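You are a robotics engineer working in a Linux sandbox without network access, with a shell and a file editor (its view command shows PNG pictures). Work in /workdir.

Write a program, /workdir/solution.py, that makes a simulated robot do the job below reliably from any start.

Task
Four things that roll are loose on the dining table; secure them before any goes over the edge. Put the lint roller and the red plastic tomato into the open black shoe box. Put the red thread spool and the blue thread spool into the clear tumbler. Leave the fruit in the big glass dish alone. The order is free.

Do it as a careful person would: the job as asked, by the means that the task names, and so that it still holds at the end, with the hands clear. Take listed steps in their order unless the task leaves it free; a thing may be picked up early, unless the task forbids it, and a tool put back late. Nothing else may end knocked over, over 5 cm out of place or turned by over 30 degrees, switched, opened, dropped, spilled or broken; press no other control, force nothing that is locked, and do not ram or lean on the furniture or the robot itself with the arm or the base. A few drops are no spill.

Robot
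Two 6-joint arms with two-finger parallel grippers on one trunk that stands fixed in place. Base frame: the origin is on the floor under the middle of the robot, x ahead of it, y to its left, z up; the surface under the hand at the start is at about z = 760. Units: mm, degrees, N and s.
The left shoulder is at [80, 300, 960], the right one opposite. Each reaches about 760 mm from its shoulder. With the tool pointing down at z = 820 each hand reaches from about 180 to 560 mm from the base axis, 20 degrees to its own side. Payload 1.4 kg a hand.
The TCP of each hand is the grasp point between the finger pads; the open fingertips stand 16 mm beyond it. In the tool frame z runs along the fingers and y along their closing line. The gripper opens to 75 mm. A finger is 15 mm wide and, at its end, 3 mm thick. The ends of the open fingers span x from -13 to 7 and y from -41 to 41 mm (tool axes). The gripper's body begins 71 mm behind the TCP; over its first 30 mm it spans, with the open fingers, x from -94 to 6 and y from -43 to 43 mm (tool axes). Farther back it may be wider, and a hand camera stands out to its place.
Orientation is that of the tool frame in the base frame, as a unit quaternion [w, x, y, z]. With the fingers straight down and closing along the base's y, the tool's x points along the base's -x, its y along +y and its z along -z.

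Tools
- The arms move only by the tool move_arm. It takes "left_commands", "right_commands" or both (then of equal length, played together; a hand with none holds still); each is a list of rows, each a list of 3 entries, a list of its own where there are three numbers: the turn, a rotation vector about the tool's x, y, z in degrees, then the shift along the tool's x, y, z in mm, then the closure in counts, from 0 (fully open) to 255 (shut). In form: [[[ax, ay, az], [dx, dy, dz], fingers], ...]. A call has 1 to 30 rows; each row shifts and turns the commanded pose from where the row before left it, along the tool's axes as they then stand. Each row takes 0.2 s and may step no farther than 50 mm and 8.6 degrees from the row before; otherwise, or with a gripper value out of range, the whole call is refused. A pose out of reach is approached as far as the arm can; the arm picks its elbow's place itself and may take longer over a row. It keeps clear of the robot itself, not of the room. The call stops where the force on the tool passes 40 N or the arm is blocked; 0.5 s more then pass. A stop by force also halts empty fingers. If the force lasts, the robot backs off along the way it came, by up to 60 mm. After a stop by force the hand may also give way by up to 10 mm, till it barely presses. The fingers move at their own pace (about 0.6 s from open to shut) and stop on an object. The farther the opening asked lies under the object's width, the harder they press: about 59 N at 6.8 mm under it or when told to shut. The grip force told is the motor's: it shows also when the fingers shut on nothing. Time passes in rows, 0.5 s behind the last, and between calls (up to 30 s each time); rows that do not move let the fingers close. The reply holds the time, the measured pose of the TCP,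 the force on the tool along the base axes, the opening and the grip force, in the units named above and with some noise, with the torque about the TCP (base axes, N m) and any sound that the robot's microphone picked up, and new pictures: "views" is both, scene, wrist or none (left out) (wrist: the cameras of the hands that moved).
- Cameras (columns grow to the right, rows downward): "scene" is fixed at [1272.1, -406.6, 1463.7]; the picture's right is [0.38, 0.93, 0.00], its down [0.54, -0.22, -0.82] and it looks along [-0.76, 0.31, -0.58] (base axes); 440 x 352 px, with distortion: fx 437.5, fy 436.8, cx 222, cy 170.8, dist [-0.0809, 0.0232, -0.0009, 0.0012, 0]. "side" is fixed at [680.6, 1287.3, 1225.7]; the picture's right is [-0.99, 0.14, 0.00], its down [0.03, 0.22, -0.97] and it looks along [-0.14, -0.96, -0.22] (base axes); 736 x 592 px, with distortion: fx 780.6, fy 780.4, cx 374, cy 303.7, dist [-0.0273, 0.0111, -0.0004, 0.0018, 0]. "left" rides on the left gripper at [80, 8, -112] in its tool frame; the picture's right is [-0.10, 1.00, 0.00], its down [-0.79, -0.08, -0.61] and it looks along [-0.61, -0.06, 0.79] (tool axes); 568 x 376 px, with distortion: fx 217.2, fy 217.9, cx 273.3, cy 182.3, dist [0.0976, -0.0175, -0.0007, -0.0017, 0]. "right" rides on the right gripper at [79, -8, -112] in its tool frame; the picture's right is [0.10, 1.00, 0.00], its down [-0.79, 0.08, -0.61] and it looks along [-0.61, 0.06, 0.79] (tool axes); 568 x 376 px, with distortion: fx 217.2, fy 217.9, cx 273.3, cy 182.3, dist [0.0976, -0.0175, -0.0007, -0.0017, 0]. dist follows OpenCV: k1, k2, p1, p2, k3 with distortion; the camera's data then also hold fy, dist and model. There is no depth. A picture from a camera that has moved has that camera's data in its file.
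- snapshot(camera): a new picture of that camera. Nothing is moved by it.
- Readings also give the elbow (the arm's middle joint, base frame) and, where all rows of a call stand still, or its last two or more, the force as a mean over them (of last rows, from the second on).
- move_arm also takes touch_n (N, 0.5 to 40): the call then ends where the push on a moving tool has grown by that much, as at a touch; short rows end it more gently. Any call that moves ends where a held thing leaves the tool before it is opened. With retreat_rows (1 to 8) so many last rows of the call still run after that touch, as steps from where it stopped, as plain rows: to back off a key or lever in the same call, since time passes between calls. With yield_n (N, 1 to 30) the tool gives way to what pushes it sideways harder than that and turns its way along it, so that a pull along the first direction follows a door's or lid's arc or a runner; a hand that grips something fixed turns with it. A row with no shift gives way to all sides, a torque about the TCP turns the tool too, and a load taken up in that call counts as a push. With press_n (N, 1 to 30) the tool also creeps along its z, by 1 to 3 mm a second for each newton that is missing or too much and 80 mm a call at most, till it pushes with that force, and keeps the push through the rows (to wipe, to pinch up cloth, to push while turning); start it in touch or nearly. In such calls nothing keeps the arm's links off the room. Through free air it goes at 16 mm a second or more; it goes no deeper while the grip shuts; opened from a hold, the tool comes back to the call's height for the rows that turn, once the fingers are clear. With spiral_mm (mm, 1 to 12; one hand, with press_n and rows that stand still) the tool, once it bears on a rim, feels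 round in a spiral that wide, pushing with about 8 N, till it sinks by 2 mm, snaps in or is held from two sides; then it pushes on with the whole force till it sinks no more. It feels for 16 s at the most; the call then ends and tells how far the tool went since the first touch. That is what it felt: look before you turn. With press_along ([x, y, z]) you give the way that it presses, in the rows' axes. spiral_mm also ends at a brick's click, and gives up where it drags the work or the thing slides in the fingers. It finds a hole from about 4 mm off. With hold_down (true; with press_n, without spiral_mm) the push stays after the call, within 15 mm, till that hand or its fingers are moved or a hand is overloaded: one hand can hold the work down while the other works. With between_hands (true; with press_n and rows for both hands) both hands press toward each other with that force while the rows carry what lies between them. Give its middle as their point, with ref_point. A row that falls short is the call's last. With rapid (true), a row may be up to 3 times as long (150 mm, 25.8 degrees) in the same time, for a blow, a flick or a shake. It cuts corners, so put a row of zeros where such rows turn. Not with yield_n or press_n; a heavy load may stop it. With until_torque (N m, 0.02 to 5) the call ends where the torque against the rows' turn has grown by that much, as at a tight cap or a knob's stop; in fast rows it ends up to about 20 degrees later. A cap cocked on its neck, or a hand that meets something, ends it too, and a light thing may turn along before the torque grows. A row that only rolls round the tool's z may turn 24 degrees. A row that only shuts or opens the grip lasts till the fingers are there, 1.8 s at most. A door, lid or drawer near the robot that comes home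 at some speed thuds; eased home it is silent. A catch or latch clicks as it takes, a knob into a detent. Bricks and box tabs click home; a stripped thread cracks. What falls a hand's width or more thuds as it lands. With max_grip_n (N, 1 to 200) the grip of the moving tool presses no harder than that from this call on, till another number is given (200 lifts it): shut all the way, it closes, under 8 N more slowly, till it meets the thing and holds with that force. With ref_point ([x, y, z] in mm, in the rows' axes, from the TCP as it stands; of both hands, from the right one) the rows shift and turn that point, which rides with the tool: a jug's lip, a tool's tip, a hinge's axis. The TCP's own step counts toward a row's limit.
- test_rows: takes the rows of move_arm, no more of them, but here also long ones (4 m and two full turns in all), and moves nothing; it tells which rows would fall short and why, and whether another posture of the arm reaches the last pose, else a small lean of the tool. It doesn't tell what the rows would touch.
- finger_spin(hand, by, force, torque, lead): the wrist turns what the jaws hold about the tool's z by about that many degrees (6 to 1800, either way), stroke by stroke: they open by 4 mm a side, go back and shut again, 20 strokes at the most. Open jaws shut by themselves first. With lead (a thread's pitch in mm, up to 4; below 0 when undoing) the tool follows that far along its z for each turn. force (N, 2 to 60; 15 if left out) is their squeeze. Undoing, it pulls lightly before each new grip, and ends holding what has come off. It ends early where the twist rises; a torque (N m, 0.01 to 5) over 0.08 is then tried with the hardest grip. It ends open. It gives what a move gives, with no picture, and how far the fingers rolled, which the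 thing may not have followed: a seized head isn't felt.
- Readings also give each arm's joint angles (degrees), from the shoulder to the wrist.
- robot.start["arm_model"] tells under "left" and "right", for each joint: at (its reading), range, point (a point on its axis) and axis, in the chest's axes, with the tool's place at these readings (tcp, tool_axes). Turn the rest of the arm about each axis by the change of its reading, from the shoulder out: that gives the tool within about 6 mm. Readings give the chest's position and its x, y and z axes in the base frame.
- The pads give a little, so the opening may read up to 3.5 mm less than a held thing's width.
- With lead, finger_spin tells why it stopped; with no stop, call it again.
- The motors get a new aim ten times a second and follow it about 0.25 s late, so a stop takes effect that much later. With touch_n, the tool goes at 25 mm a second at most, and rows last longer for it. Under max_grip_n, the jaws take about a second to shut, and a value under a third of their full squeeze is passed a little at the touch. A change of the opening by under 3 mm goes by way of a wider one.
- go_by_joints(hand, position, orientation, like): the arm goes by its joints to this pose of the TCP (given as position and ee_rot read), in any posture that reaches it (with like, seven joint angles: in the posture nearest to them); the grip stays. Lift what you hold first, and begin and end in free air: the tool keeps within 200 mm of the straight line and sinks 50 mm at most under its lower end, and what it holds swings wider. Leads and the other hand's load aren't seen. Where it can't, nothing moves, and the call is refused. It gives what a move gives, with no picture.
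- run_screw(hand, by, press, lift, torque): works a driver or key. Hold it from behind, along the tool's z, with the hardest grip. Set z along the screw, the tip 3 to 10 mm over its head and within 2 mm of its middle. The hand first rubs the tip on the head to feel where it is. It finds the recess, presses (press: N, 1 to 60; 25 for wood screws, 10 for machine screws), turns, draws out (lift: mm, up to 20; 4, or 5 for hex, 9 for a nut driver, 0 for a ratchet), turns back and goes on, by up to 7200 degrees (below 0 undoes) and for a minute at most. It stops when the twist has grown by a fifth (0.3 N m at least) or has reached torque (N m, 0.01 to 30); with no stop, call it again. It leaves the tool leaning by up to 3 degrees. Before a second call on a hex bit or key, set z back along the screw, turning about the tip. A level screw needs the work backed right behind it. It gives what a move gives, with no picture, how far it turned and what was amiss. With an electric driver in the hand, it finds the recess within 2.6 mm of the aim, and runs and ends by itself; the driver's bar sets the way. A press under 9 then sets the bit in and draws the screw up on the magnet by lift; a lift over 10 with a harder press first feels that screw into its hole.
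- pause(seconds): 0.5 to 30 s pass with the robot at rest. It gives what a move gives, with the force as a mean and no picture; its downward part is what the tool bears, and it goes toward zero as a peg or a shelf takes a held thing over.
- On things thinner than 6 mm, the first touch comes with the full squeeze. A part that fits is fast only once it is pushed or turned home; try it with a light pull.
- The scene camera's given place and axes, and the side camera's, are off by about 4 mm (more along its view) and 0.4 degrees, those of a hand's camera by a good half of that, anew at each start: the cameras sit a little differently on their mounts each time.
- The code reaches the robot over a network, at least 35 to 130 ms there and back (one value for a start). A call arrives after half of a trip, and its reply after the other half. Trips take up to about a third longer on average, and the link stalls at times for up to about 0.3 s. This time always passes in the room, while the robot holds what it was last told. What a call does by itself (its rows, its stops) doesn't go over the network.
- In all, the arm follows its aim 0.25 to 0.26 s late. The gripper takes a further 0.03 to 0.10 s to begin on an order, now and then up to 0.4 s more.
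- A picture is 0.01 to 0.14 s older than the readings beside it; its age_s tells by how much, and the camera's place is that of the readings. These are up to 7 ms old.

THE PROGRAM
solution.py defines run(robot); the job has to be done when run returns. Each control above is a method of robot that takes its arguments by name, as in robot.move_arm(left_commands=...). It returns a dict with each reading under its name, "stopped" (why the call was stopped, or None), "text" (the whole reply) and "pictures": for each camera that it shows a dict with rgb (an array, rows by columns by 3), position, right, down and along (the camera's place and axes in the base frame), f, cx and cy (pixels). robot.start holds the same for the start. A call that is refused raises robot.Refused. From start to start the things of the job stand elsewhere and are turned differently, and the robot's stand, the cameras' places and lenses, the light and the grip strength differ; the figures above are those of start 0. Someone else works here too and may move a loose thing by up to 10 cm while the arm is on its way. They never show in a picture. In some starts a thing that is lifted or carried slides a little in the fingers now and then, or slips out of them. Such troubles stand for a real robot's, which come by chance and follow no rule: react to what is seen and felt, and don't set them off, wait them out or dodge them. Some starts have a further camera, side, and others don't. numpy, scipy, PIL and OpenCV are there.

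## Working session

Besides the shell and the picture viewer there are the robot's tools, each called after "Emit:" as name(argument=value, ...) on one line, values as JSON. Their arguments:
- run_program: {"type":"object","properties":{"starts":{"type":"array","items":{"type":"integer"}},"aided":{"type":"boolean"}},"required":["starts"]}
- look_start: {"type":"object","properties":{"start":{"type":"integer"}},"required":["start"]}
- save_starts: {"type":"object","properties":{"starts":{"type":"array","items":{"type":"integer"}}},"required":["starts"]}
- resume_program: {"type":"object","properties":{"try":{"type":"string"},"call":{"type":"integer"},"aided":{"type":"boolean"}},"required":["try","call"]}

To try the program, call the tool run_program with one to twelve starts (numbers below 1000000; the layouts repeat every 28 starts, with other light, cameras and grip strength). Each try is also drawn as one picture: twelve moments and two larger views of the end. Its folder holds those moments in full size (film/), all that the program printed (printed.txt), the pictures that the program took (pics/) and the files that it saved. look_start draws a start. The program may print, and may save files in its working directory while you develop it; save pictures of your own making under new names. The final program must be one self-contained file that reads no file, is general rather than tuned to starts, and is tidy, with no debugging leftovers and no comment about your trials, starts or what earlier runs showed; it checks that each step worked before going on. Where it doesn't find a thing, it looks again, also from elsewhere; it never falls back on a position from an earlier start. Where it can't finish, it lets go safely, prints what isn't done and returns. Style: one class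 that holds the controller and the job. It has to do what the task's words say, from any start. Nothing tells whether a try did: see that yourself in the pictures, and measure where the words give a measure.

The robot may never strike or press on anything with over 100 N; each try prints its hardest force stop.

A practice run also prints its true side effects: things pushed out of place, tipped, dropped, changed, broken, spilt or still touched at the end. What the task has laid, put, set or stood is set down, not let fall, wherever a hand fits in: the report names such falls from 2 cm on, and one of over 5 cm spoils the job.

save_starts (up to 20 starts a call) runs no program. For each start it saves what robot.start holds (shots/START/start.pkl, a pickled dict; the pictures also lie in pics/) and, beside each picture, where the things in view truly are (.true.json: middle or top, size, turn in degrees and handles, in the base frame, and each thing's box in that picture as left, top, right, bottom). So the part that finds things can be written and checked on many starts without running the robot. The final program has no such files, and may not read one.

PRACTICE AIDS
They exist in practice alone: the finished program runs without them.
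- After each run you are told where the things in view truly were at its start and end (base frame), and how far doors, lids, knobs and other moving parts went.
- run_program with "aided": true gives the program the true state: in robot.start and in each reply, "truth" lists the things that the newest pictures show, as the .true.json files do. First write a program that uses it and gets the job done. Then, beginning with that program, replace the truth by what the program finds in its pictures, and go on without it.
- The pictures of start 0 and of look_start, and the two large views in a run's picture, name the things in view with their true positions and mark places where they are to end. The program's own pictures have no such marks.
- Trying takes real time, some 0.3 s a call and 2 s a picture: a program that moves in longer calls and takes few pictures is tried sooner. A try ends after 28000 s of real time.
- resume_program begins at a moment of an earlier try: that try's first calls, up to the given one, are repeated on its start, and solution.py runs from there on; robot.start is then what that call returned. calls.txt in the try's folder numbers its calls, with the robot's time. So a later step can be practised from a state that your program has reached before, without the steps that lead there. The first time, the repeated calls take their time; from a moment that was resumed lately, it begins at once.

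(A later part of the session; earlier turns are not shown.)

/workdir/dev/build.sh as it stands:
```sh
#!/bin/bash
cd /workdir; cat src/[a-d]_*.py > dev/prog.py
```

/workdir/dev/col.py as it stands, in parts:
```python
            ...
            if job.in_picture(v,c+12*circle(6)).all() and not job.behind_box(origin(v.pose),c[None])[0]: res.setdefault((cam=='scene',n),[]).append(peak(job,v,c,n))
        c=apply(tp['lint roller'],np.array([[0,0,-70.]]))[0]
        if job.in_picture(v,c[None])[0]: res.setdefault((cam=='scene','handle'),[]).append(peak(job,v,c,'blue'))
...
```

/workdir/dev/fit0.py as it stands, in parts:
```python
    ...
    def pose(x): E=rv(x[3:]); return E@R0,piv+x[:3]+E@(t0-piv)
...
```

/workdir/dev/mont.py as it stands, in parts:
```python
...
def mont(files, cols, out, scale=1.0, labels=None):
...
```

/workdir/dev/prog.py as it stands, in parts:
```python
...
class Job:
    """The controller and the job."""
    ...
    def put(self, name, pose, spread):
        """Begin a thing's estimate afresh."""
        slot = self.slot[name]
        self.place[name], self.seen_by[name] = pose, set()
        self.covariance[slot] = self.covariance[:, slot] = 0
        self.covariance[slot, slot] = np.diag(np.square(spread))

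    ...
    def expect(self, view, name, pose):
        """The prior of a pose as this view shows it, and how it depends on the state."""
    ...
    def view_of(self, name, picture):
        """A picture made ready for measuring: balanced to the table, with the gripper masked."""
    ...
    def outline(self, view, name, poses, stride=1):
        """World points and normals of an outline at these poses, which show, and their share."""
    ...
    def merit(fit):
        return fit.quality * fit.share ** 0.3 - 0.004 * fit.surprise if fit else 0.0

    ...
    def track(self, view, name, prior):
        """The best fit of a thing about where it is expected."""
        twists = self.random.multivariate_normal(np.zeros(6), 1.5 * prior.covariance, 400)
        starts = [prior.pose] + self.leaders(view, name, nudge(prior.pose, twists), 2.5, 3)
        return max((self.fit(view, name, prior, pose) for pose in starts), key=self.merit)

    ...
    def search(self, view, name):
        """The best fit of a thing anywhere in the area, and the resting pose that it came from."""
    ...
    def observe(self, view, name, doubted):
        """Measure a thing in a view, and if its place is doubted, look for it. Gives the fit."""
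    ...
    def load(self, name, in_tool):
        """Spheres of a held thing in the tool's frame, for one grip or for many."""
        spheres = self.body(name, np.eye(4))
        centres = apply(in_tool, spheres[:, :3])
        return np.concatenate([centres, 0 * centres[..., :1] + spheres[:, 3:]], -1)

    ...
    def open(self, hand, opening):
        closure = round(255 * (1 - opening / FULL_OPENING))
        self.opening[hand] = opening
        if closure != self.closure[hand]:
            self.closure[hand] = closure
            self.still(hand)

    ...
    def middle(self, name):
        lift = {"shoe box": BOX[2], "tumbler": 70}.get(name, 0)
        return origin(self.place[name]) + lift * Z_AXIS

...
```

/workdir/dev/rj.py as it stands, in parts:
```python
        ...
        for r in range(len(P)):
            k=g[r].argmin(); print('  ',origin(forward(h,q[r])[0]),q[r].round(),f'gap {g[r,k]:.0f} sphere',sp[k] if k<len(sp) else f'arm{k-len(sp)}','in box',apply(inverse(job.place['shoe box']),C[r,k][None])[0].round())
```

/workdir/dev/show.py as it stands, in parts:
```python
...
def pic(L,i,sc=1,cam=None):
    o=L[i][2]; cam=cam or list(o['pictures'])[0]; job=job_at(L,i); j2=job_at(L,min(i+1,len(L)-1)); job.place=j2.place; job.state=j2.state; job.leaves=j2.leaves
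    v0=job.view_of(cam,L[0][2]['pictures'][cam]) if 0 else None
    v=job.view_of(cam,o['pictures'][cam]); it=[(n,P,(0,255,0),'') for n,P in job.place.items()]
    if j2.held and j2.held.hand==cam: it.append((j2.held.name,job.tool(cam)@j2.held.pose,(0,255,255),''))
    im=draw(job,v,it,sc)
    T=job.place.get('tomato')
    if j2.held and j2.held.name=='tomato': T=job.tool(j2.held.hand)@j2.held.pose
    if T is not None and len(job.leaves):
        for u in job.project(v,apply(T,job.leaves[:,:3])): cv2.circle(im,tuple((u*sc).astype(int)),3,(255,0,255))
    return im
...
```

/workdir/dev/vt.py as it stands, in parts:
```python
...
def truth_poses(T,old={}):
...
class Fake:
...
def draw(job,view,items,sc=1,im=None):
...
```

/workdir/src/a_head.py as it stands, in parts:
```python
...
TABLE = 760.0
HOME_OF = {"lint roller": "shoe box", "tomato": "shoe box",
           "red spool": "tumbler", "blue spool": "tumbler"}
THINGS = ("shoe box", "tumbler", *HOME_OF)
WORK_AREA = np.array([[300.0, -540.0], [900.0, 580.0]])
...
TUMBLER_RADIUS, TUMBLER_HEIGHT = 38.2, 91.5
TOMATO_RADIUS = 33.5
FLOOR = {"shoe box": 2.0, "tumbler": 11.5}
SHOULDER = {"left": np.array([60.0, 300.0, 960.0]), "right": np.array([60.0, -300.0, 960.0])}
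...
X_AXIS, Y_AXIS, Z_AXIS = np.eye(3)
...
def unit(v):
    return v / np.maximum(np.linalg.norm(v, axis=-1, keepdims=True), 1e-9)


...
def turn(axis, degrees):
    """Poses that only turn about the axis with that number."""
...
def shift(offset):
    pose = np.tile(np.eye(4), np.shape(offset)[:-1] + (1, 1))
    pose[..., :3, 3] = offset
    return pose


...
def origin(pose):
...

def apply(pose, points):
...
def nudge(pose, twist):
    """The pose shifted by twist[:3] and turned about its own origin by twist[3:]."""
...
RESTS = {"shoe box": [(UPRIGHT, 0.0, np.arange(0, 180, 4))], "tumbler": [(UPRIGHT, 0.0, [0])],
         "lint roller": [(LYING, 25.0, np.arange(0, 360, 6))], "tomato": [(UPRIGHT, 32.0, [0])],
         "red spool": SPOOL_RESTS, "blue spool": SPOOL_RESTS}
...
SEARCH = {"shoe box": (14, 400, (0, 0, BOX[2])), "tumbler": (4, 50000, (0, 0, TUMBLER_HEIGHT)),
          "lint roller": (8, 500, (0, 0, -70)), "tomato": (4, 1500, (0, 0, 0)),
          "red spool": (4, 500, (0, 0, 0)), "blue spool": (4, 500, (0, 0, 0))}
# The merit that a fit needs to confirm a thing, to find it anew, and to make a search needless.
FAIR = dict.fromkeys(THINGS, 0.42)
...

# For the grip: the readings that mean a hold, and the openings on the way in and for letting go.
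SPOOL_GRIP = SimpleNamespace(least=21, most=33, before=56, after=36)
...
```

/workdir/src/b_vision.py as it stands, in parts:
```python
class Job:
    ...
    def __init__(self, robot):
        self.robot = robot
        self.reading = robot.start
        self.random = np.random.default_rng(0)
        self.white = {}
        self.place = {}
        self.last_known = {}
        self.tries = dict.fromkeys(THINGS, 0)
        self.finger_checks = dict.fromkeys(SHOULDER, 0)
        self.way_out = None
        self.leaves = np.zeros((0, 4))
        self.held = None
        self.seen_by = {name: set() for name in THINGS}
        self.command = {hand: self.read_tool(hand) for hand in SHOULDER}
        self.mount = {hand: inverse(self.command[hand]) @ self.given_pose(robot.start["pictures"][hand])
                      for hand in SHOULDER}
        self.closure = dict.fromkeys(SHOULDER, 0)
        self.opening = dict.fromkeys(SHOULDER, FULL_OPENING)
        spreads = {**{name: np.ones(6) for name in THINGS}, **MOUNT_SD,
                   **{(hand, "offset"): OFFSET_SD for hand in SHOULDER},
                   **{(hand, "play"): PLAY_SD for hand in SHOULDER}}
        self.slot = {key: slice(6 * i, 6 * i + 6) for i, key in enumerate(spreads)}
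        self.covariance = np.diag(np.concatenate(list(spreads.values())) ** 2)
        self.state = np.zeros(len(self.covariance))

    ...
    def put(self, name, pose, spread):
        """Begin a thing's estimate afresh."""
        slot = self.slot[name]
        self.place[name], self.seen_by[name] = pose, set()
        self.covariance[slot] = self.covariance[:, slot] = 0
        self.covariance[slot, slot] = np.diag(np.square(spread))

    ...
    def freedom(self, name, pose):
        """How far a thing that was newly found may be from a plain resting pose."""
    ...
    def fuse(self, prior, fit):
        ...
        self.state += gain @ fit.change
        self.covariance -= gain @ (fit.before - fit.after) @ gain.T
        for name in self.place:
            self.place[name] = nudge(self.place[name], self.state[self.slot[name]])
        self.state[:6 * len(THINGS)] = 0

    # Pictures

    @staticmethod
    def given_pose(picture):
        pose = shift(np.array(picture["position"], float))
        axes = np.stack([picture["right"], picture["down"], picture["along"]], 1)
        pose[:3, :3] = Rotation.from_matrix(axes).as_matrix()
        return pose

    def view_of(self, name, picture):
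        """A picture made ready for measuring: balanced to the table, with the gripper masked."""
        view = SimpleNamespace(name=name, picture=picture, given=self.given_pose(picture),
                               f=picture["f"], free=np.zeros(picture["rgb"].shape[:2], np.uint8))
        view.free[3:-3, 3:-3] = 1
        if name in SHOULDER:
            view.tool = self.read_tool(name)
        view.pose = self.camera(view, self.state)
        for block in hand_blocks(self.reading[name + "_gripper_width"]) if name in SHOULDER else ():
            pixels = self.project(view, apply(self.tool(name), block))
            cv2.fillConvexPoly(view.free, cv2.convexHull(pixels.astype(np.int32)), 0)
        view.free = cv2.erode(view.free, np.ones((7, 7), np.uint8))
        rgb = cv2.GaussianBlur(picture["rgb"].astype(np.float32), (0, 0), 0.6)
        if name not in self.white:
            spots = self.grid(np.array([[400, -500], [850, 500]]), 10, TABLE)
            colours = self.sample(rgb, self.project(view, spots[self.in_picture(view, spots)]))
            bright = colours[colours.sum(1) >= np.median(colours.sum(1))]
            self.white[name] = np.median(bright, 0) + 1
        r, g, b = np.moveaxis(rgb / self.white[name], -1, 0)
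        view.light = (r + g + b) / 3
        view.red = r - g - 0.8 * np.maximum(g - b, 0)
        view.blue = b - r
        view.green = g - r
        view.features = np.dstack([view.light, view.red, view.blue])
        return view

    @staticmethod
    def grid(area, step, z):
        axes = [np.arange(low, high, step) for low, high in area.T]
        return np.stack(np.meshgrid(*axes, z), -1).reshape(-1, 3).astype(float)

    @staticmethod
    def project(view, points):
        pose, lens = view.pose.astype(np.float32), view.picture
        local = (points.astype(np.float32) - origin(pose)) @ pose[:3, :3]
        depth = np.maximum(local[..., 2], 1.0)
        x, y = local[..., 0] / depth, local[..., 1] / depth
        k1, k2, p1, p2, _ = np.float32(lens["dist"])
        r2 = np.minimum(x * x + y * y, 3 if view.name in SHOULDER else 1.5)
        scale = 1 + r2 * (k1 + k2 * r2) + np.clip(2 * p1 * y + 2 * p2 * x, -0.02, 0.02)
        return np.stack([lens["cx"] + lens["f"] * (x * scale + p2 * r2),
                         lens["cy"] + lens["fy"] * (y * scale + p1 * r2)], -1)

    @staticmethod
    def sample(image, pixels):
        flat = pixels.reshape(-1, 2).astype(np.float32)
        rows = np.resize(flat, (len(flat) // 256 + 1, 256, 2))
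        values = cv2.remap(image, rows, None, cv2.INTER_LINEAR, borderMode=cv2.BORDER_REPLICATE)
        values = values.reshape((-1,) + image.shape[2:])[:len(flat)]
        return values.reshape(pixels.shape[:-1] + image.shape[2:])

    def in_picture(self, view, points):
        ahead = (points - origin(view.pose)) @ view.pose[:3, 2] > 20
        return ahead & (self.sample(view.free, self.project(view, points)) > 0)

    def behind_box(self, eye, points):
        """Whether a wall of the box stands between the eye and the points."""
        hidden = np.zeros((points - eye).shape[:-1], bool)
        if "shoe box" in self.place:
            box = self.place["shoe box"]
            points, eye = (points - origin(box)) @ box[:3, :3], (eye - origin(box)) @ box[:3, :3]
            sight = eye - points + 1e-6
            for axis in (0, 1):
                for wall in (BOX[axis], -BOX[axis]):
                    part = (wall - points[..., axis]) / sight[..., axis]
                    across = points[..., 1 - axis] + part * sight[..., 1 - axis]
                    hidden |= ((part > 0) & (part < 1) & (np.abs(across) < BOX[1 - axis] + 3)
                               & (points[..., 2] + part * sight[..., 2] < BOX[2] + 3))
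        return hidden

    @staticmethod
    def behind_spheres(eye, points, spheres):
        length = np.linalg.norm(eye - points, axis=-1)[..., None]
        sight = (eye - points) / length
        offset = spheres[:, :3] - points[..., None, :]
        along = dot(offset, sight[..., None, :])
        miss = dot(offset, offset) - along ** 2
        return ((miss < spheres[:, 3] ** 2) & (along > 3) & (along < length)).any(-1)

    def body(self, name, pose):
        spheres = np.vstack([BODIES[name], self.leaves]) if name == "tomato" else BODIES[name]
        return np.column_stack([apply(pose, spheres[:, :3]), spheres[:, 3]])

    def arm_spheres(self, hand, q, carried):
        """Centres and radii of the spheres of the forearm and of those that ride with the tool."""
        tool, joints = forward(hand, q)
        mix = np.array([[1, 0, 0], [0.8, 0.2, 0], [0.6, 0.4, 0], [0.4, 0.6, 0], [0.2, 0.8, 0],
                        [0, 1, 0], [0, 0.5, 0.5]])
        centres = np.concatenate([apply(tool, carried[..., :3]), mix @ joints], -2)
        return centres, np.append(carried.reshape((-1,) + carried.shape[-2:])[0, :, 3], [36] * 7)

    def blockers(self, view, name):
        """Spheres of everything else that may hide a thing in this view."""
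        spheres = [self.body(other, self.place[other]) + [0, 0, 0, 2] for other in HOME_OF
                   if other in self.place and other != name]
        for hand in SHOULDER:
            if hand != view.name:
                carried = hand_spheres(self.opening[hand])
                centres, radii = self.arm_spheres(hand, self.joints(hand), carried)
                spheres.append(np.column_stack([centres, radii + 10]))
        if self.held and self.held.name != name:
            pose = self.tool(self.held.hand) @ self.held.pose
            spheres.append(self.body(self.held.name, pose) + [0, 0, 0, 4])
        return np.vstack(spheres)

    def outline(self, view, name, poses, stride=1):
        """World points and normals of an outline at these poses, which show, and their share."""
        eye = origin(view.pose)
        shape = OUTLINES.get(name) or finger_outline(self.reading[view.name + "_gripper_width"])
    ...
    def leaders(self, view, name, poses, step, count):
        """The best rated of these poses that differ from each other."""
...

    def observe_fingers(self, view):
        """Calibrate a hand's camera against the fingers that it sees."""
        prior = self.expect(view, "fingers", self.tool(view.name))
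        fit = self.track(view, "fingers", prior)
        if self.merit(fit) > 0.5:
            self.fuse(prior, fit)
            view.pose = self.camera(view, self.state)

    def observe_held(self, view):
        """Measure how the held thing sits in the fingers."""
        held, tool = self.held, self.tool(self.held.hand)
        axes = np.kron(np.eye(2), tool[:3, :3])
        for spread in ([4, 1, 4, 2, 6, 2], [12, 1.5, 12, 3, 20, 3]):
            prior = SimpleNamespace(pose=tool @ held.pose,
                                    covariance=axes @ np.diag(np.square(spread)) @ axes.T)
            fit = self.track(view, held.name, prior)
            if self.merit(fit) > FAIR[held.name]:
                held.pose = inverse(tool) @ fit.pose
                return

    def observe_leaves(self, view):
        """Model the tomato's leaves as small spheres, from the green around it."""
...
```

View /workdir/dev/m1.png

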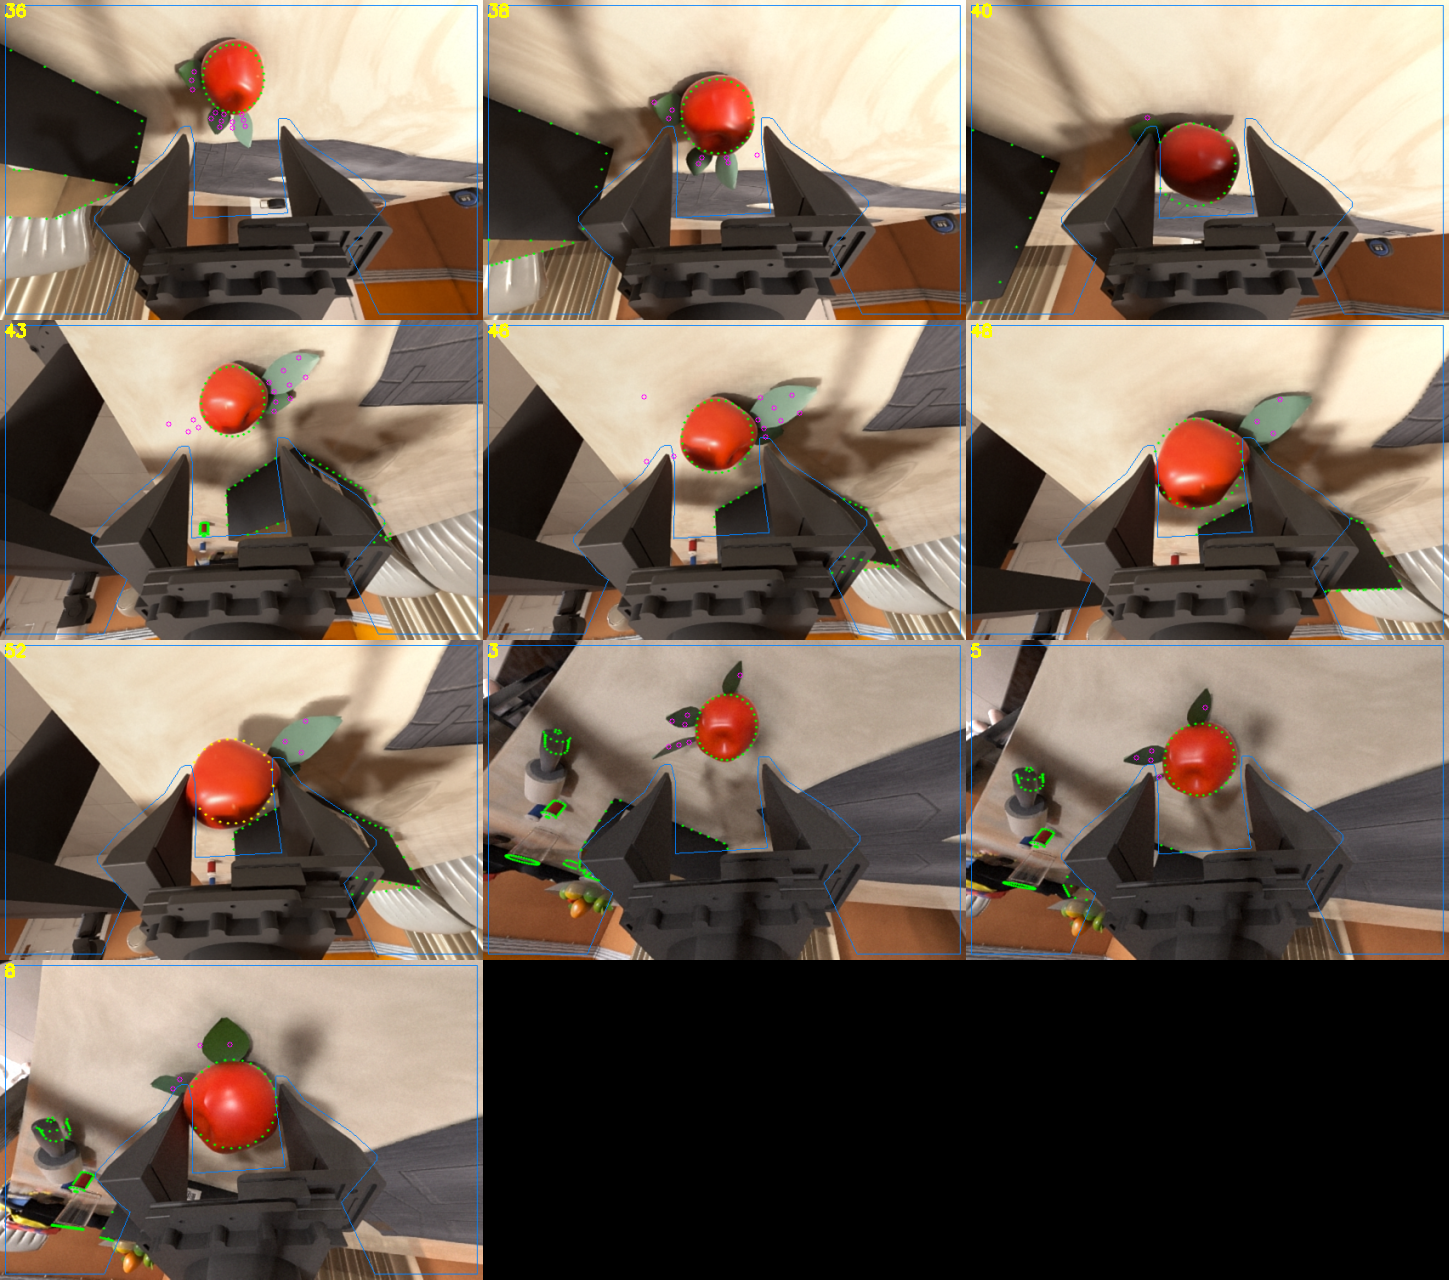

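```bash
cd /workdir/dev; cat > v4.py <<'E'
from rj import *
ims=[];lab=[];rows=[]
for s in eval(sys.argv[1]):
    d,T=load(s); tp=truth_poses(T); job=Job(Fake(d)); r=[]
    for cam in('scene','left','right'):
        v=job.view_of(cam,d['pictures'][cam]); job.observe(v,'shoe box',True)
        n='lint roller'; P,N,K,S,F=job.outline(v,n,tp[n][None]); sh=S.sum()/F.sum()
        f,st=job.search(v,n); ok=f is not None and np.linalg.norm(origin(f.pose)-origin(tp[n]))<45 and f.pose[:3,2]@tp[n][:3,2]>.9
        job.put(n,tp[n],[8,8,1,1,1,3]); g=job.track(v,n,job.expect(v,n,tp[n])); del job.place[n]
        r.append(f'{cam[0]} sh{sh:.1f} '+('+' if ok else '-')+f'{job.merit(f):.2f} tr{job.merit(g):.2f}')
        if sh>.5 and cam!='scene' and (not ok or job.merit(f)<.6): ims.append(draw(job,v,[(n,x.pose,c,'') for x,c in((f,(0,0,255)),(g,(0,255,0))) if x])[:260]); lab.append(s)
    print(s,' | '.join(r))
if ims: mont(ims[:9],3,'m1.png',.85,lab[:9])
E
OMP_NUM_THREADS=1 python3 v4.py "range(28)"
```

```text
0 s sh0.7 -0.53 tr0.74 | l sh0.7 -0.51 tr0.56 | r sh0.4 -0.48 tr0.45
1 s sh1.0 -0.53 tr0.85 | l sh0.7 -0.59 tr0.51 | r sh0.1 -0.56 tr0.43
2 s sh1.0 -0.50 tr0.70 | l sh1.0 +0.82 tr0.81 | r sh0.3 -0.52 tr0.53
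3 s sh1.0 -0.56 tr0.79 | l sh0.4 -0.61 tr0.65 | r sh0.3 -0.62 tr0.50
4 s sh1.0 -0.56 tr0.74 | l sh0.8 -0.54 tr0.78 | r sh0.2 -0.55 tr0.31
5 s sh0.8 -0.47 tr0.69 | l sh1.0 +0.81 tr0.81 | r sh0.3 -0.54 tr0.39
6 s sh0.7 -0.51 tr0.55 | l sh0.8 -0.59 tr0.61 | r sh0.4 -0.53 tr0.57
7 s sh0.9 -0.48 tr0.87 | l sh0.4 -0.62 tr0.38 | r sh0.9 -0.68 tr0.65
8 s sh1.0 -0.52 tr0.62 | l sh0.9 +0.68 tr0.67 | r sh0.4 -0.48 tr0.47
9 s sh0.8 -0.51 tr0.67 | l sh0.7 -0.66 tr0.71 | r sh0.0 -0.48 tr0.37
10 s sh1.0 -0.52 tr0.54 | l sh0.5 -0.60 tr0.52 | r sh0.6 -0.52 tr0.46
11 s sh1.0 -0.48 tr0.50 | l sh0.5 -0.65 tr0.55 | r sh0.4 -0.53 tr0.57
12 s sh1.0 -0.52 tr0.85 | l sh0.5 -0.56 tr0.53 | r sh0.8 -0.53 tr0.67
13 s sh0.5 +0.74 tr0.74 | l sh0.7 -0.52 tr0.65 | r sh0.2 -0.60 tr0.55
14 s sh1.0 -0.48 tr0.69 | l sh0.5 +0.60 tr0.61 | r sh0.5 -0.50 tr0.71
15 s sh0.6 -0.57 tr0.64 | l sh0.7 -0.56 tr0.63 | r sh0.5 +0.51 tr0.51
16 s sh1.0 -0.55 tr0.83 | l sh0.5 -0.53 tr0.47 | r sh0.5 +0.63 tr0.66
17 s sh1.0 -0.54 tr0.64 | l sh0.5 -0.63 tr0.70 | r sh0.7 +0.56 tr0.61
18 s sh1.0 -0.56 tr0.64 | l sh0.6 -0.51 tr0.70 | r sh0.8 -0.64 tr0.69
19 s sh0.6 -0.57 tr0.56 | l sh0.6 -0.50 tr0.68 | r sh0.4 -0.60 tr0.55
20 s sh0.7 -0.55 tr0.55 | l sh0.6 -0.60 tr0.57 | r sh0.7 -0.58 tr0.53
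21 s sh0.7 -0.52 tr0.71 | l sh0.5 -0.65 tr0.52 | r sh0.4 -0.50 tr0.65
22 s sh0.5 -0.52 tr0.56 | l sh0.7 -0.54 tr0.48 | r sh0.6 -0.59 tr0.69
23 s sh0.9 +0.58 tr0.79 | l sh0.6 -0.68 tr0.60 | r sh0.1 -0.63 tr0.28
24 s sh0.5 -0.62 tr0.63 | l sh0.8 -0.58 tr0.62 | r sh0.2 -0.51 tr0.41
25 s sh1.0 -0.51 tr0.86 | l sh0.4 -0.58 tr0.32 | r sh0.4 -0.46 tr0.62
26 s sh0.7 -0.52 tr0.75 | l sh0.8 -0.56 tr0.64 | r sh0.7 -0.53 tr0.55
27 s sh1.0 -0.43 tr0.63 | l sh0.9 +0.76 tr0.76 | r sh0.1 -0.46 tr0.27
```

View /workdir/dev/m1.png

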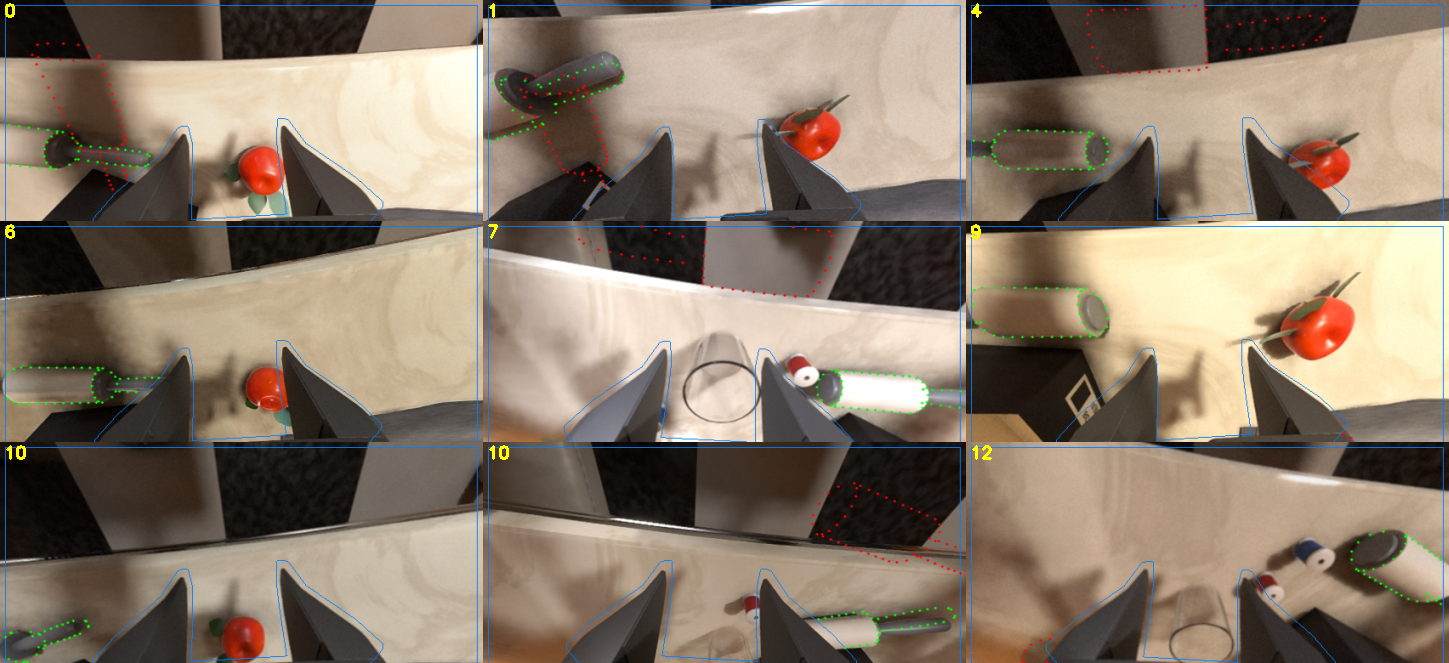

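```bash
cd /workdir; python3 - <<'E'
def sub(p,a,b):
    s=open(p).read(); assert s.count(a)==1,(p,a[:60],s.count(a)); open(p,'w').write(s.replace(a,b))
def cut(p,a,b,new):
    s=open(p).read(); i=s.index(a); j=s.index(b,i); open(p,'w').write(s[:i]+new+s[j:])
V='src/b_vision.py'; A='src/a_head.py'
cut(V,'    @staticmethod\n    def colour_cue','    def observe_fingers','''    @staticmethod
    def colour_cue(view, name):
        """A picture that is 1 or more where the thing may be."""
        size = max(3, int(36 * view.f / abs(view.pose[2, 3] - TABLE)) | 1)
        level, near = view.light + 0.1, np.ones((max(5, size // 2 | 1),) * 2, np.uint8)
        if name == "shoe box":
            return cv2.blur(-view.blue / level, (3 * size, 3 * size)) / 0.05
        if name == "tumbler":
            return 1 + level
        if name == "lint roller":
            tone = view.light - 0.5 * view.blue
            around = cv2.morphologyEx(tone, cv2.MORPH_CLOSE, np.ones((size, size), np.uint8))
            return cv2.blur((around - tone) / (around + 0.1), (3, 3)) / 0.1
        colour = view.blue if name == "blue spool" else view.red
        least = 0.6 if name == "tomato" else 0.45 if view.name in SHOULDER else 0.22
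        return cv2.dilate(colour / level, near) / least

    def roller_likeness(self, view, poses):
        """From 0 to 1: a handle darker than both its sides, in line with a bright roll."""
        line = apply(poses, np.outer([-90, -65, -40, -18, 25, 50, 75], Z_AXIS))
        side = 19 * unit(np.cross(poses[:, None, :3, 2], line[:, :4] - origin(view.pose)))
        points = np.hstack([line, line[:, :4] + side, line[:, :4] - side])
        tone = self.sample(view.light - 0.5 * view.blue, self.project(view, points)) + 0.1
        shows = self.in_picture(view, line) & ~self.behind_box(origin(view.pose), line)
        handle, roll, one, other = np.split(tone, [4, 7, 11], 1)
        ridge = np.clip((1 - handle / np.minimum(one, other)) / 0.2, 0, 1) * shows[:, :4]
        bright = np.clip((1 - handle.mean(1)[:, None] / roll) / 0.35, 0, 1) * shows[:, 4:]
        return np.sort(ridge, 1)[:, 1:].mean(1) * np.sort(bright, 1)[:, :2].mean(1)

    def candidates(self, view, name, cue):
        """Resting poses within the area at which the picture has the thing's colour."""
        step, count, telling_point = SEARCH[name]
        poses = []
        for rest, height, headings in RESTS[name]:
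            spots = self.grid(WORK_AREA, step, TABLE + height)
            probes = spots + apply(rest, np.array([telling_point])) * Z_AXIS
            value = self.sample(cue, self.project(view, probes)) * self.in_picture(view, probes)
            order = np.argsort(-value)[:count]
            turns = turn(2, np.array(headings, float)) @ rest @ shift(-np.array(telling_point))
            poses.append((shift(probes[order[value[order] >= 1]])[:, None] @ turns))
        if HOME_OF.get(name) == "tumbler" and "tumbler" in self.place:
            twists = self.random.uniform([-20, -20, 24, -100, -100, 0], [20, 20, 80, 100, 100, 0],
                                         (6000, 6))
            inside = nudge(self.place["tumbler"], twists)
            poses.append(inside[self.sample(cue, self.project(view, origin(inside))) >= 1])
        poses = np.vstack([group.reshape(-1, 4, 4) for group in poses])
        if name == "lint roller" and len(poses):
            likeness = self.roller_likeness(view, poses)
            poses = poses[np.argsort(-likeness)[:min(4000, np.sum(likeness > 0.4))]]
        return poses

    def search(self, view, name):
        """The best fit of a thing anywhere in the area, and the resting pose that it came from."""
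        cue = self.colour_cue(view, name)
        poses, best, start = self.candidates(view, name, cue), None, None
        for pose in self.leaders(view, name, poses, SEARCH[name][0] / 2, 10) if len(poses) else ():
            prior = self.expect(view, name, pose)
            prior.jacobian[:, self.slot[name]] = 0
            prior.covariance = (prior.jacobian @ self.covariance @ prior.jacobian.T
                                + np.diag(self.freedom(name, pose) ** 2))
            fit = self.fit(view, name, prior, pose)
            if fit and name == "lint roller":
                fit.quality *= min(1, 0.3 + self.roller_likeness(view, fit.pose[None])[0])
            if self.merit(fit) > self.merit(best):
                best, start = fit, pose
        return best, start

    def observe(self, view, name, wanted):
        """Measure a thing in a view, and search for it if it is in doubt. Gives the fit."""
        fit, missing = None, False
        if name in self.place:
            prior = self.expect(view, name, self.place[name])
            fit = self.track(view, name, prior)
            missing = (fit and fit.quality < MISSING and self.is_plain(view, name, fit)
                       and name not in self.stowed)
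        if (wanted or missing or not self.is_sure(name)) and self.merit(fit) < SURE:
            found, start = self.search(view, name)
            least = FOUND + 0.1 * (self.is_sure(name) and not wanted and not missing)
            if self.merit(found) > max(least, self.merit(fit) + 0.08):
                fit = self.fit(view, name, prior, found.pose) if name in self.place else None
                if not fit or fit.surprise > 16 or fit.quality < found.quality - 0.1:
                    self.put(name, start, self.freedom(name, start))
                    prior = self.expect(view, name, start)
                    fit = self.fit(view, name, prior, found.pose)
        if self.merit(fit) < FAIR or fit.surprise > 25:
            if missing:
                self.sightings[name] = []
            return None
        self.fuse(prior, fit)
        view.pose = self.camera(view, self.state)
        self.sightings[name].append(SimpleNamespace(
            camera=view.name, eye=origin(view.pose), plain=self.is_plain(view, name, fit)))
        if name == "tomato" and view.name in SHOULDER and fit.share > 0.8:
            self.observe_leaves(view, origin(fit.pose))
        return fit

    def is_plain(self, view, name, fit):
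        """Whether a hand's camera has most of the thing in view, from near."""
        near = np.linalg.norm(self.middle(name) - origin(view.pose)) < 480
        return view.name in SHOULDER and near and fit.share > (0.4 if name == "shoe box" else 0.7)

    def is_sure(self, name):
        """Whether the thing was seen at its place from two sides, and once in plain view."""
        sightings = self.sightings[name] if name in self.place else []
        return (any(sighting.plain for sighting in sightings)
                and np.ptp([sighting.eye for sighting in sightings], axis=0).max() > 40)

''')
sub(V,'''        self.seen_by = {name: set() for name in THINGS}
''','''        self.sightings = {name: [] for name in THINGS}
        self.stowed = set()
''')
sub(V,'self.place[name], self.seen_by[name] = pose, set()','self.place[name], self.sightings[name] = pose, []')
sub(V,'> FAIR[held.name]','> FAIR - 0.05')
cut(A,'# The merit that a fit needs','# For the grip','''# The merit of a fit that tells against a thing, confirms it, finds it anew, and ends a search.
MISSING, FAIR, FOUND, SURE = 0.35, 0.48, 0.58, 0.72

''')
sub(A,'"lint roller": (8, 500, (0, 0, -70))','"lint roller": (6, 2500, (0, 0, -60))')
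sub(A,'TOMATO_RADIUS = 33.5','TOMATO_RADIUS = 34.8')
E
dev/build.sh; cd dev; sed -i "s/job=Job(Fake(d)); r=\[\]/job=Job(Fake(d)); r=[]/; s/if sh>.5 and cam!='scene' and (not ok or job.merit(f)<.6)/if (not ok and job.merit(f)>.45) or (cam=='scene' and sh>.8 and not ok)/; s/if x\])\[:260\]/if x])[:300]/" v4.py;  OMP_NUM_THREADS=1 python3 v4.py "range(28)"
```

```text
Traceback (most recent call last):
  File "/workdir/dev/v4.py", line 6, in <module>
    v=job.view_of(cam,d['pictures'][cam]); job.observe(v,'shoe box',True)
                                           ~~~~~~~~~~~^^^^^^^^^^^^^^^^^^^
  File "/workdir/dev/prog.py", line 731, in observe
    least = FOUND + 0.1 * (self.is_sure(name) and not wanted and not missing)
                           ~~~~~~~~~~~~^^^^^^
  File "/workdir/dev/prog.py", line 1275, in is_sure
    return name in self.place and bool(self.seen_by[name] & set(SHOULDER))
                                       ^^^^^^^^^^^^
AttributeError: 'Job' object has no attribute 'seen_by'
```

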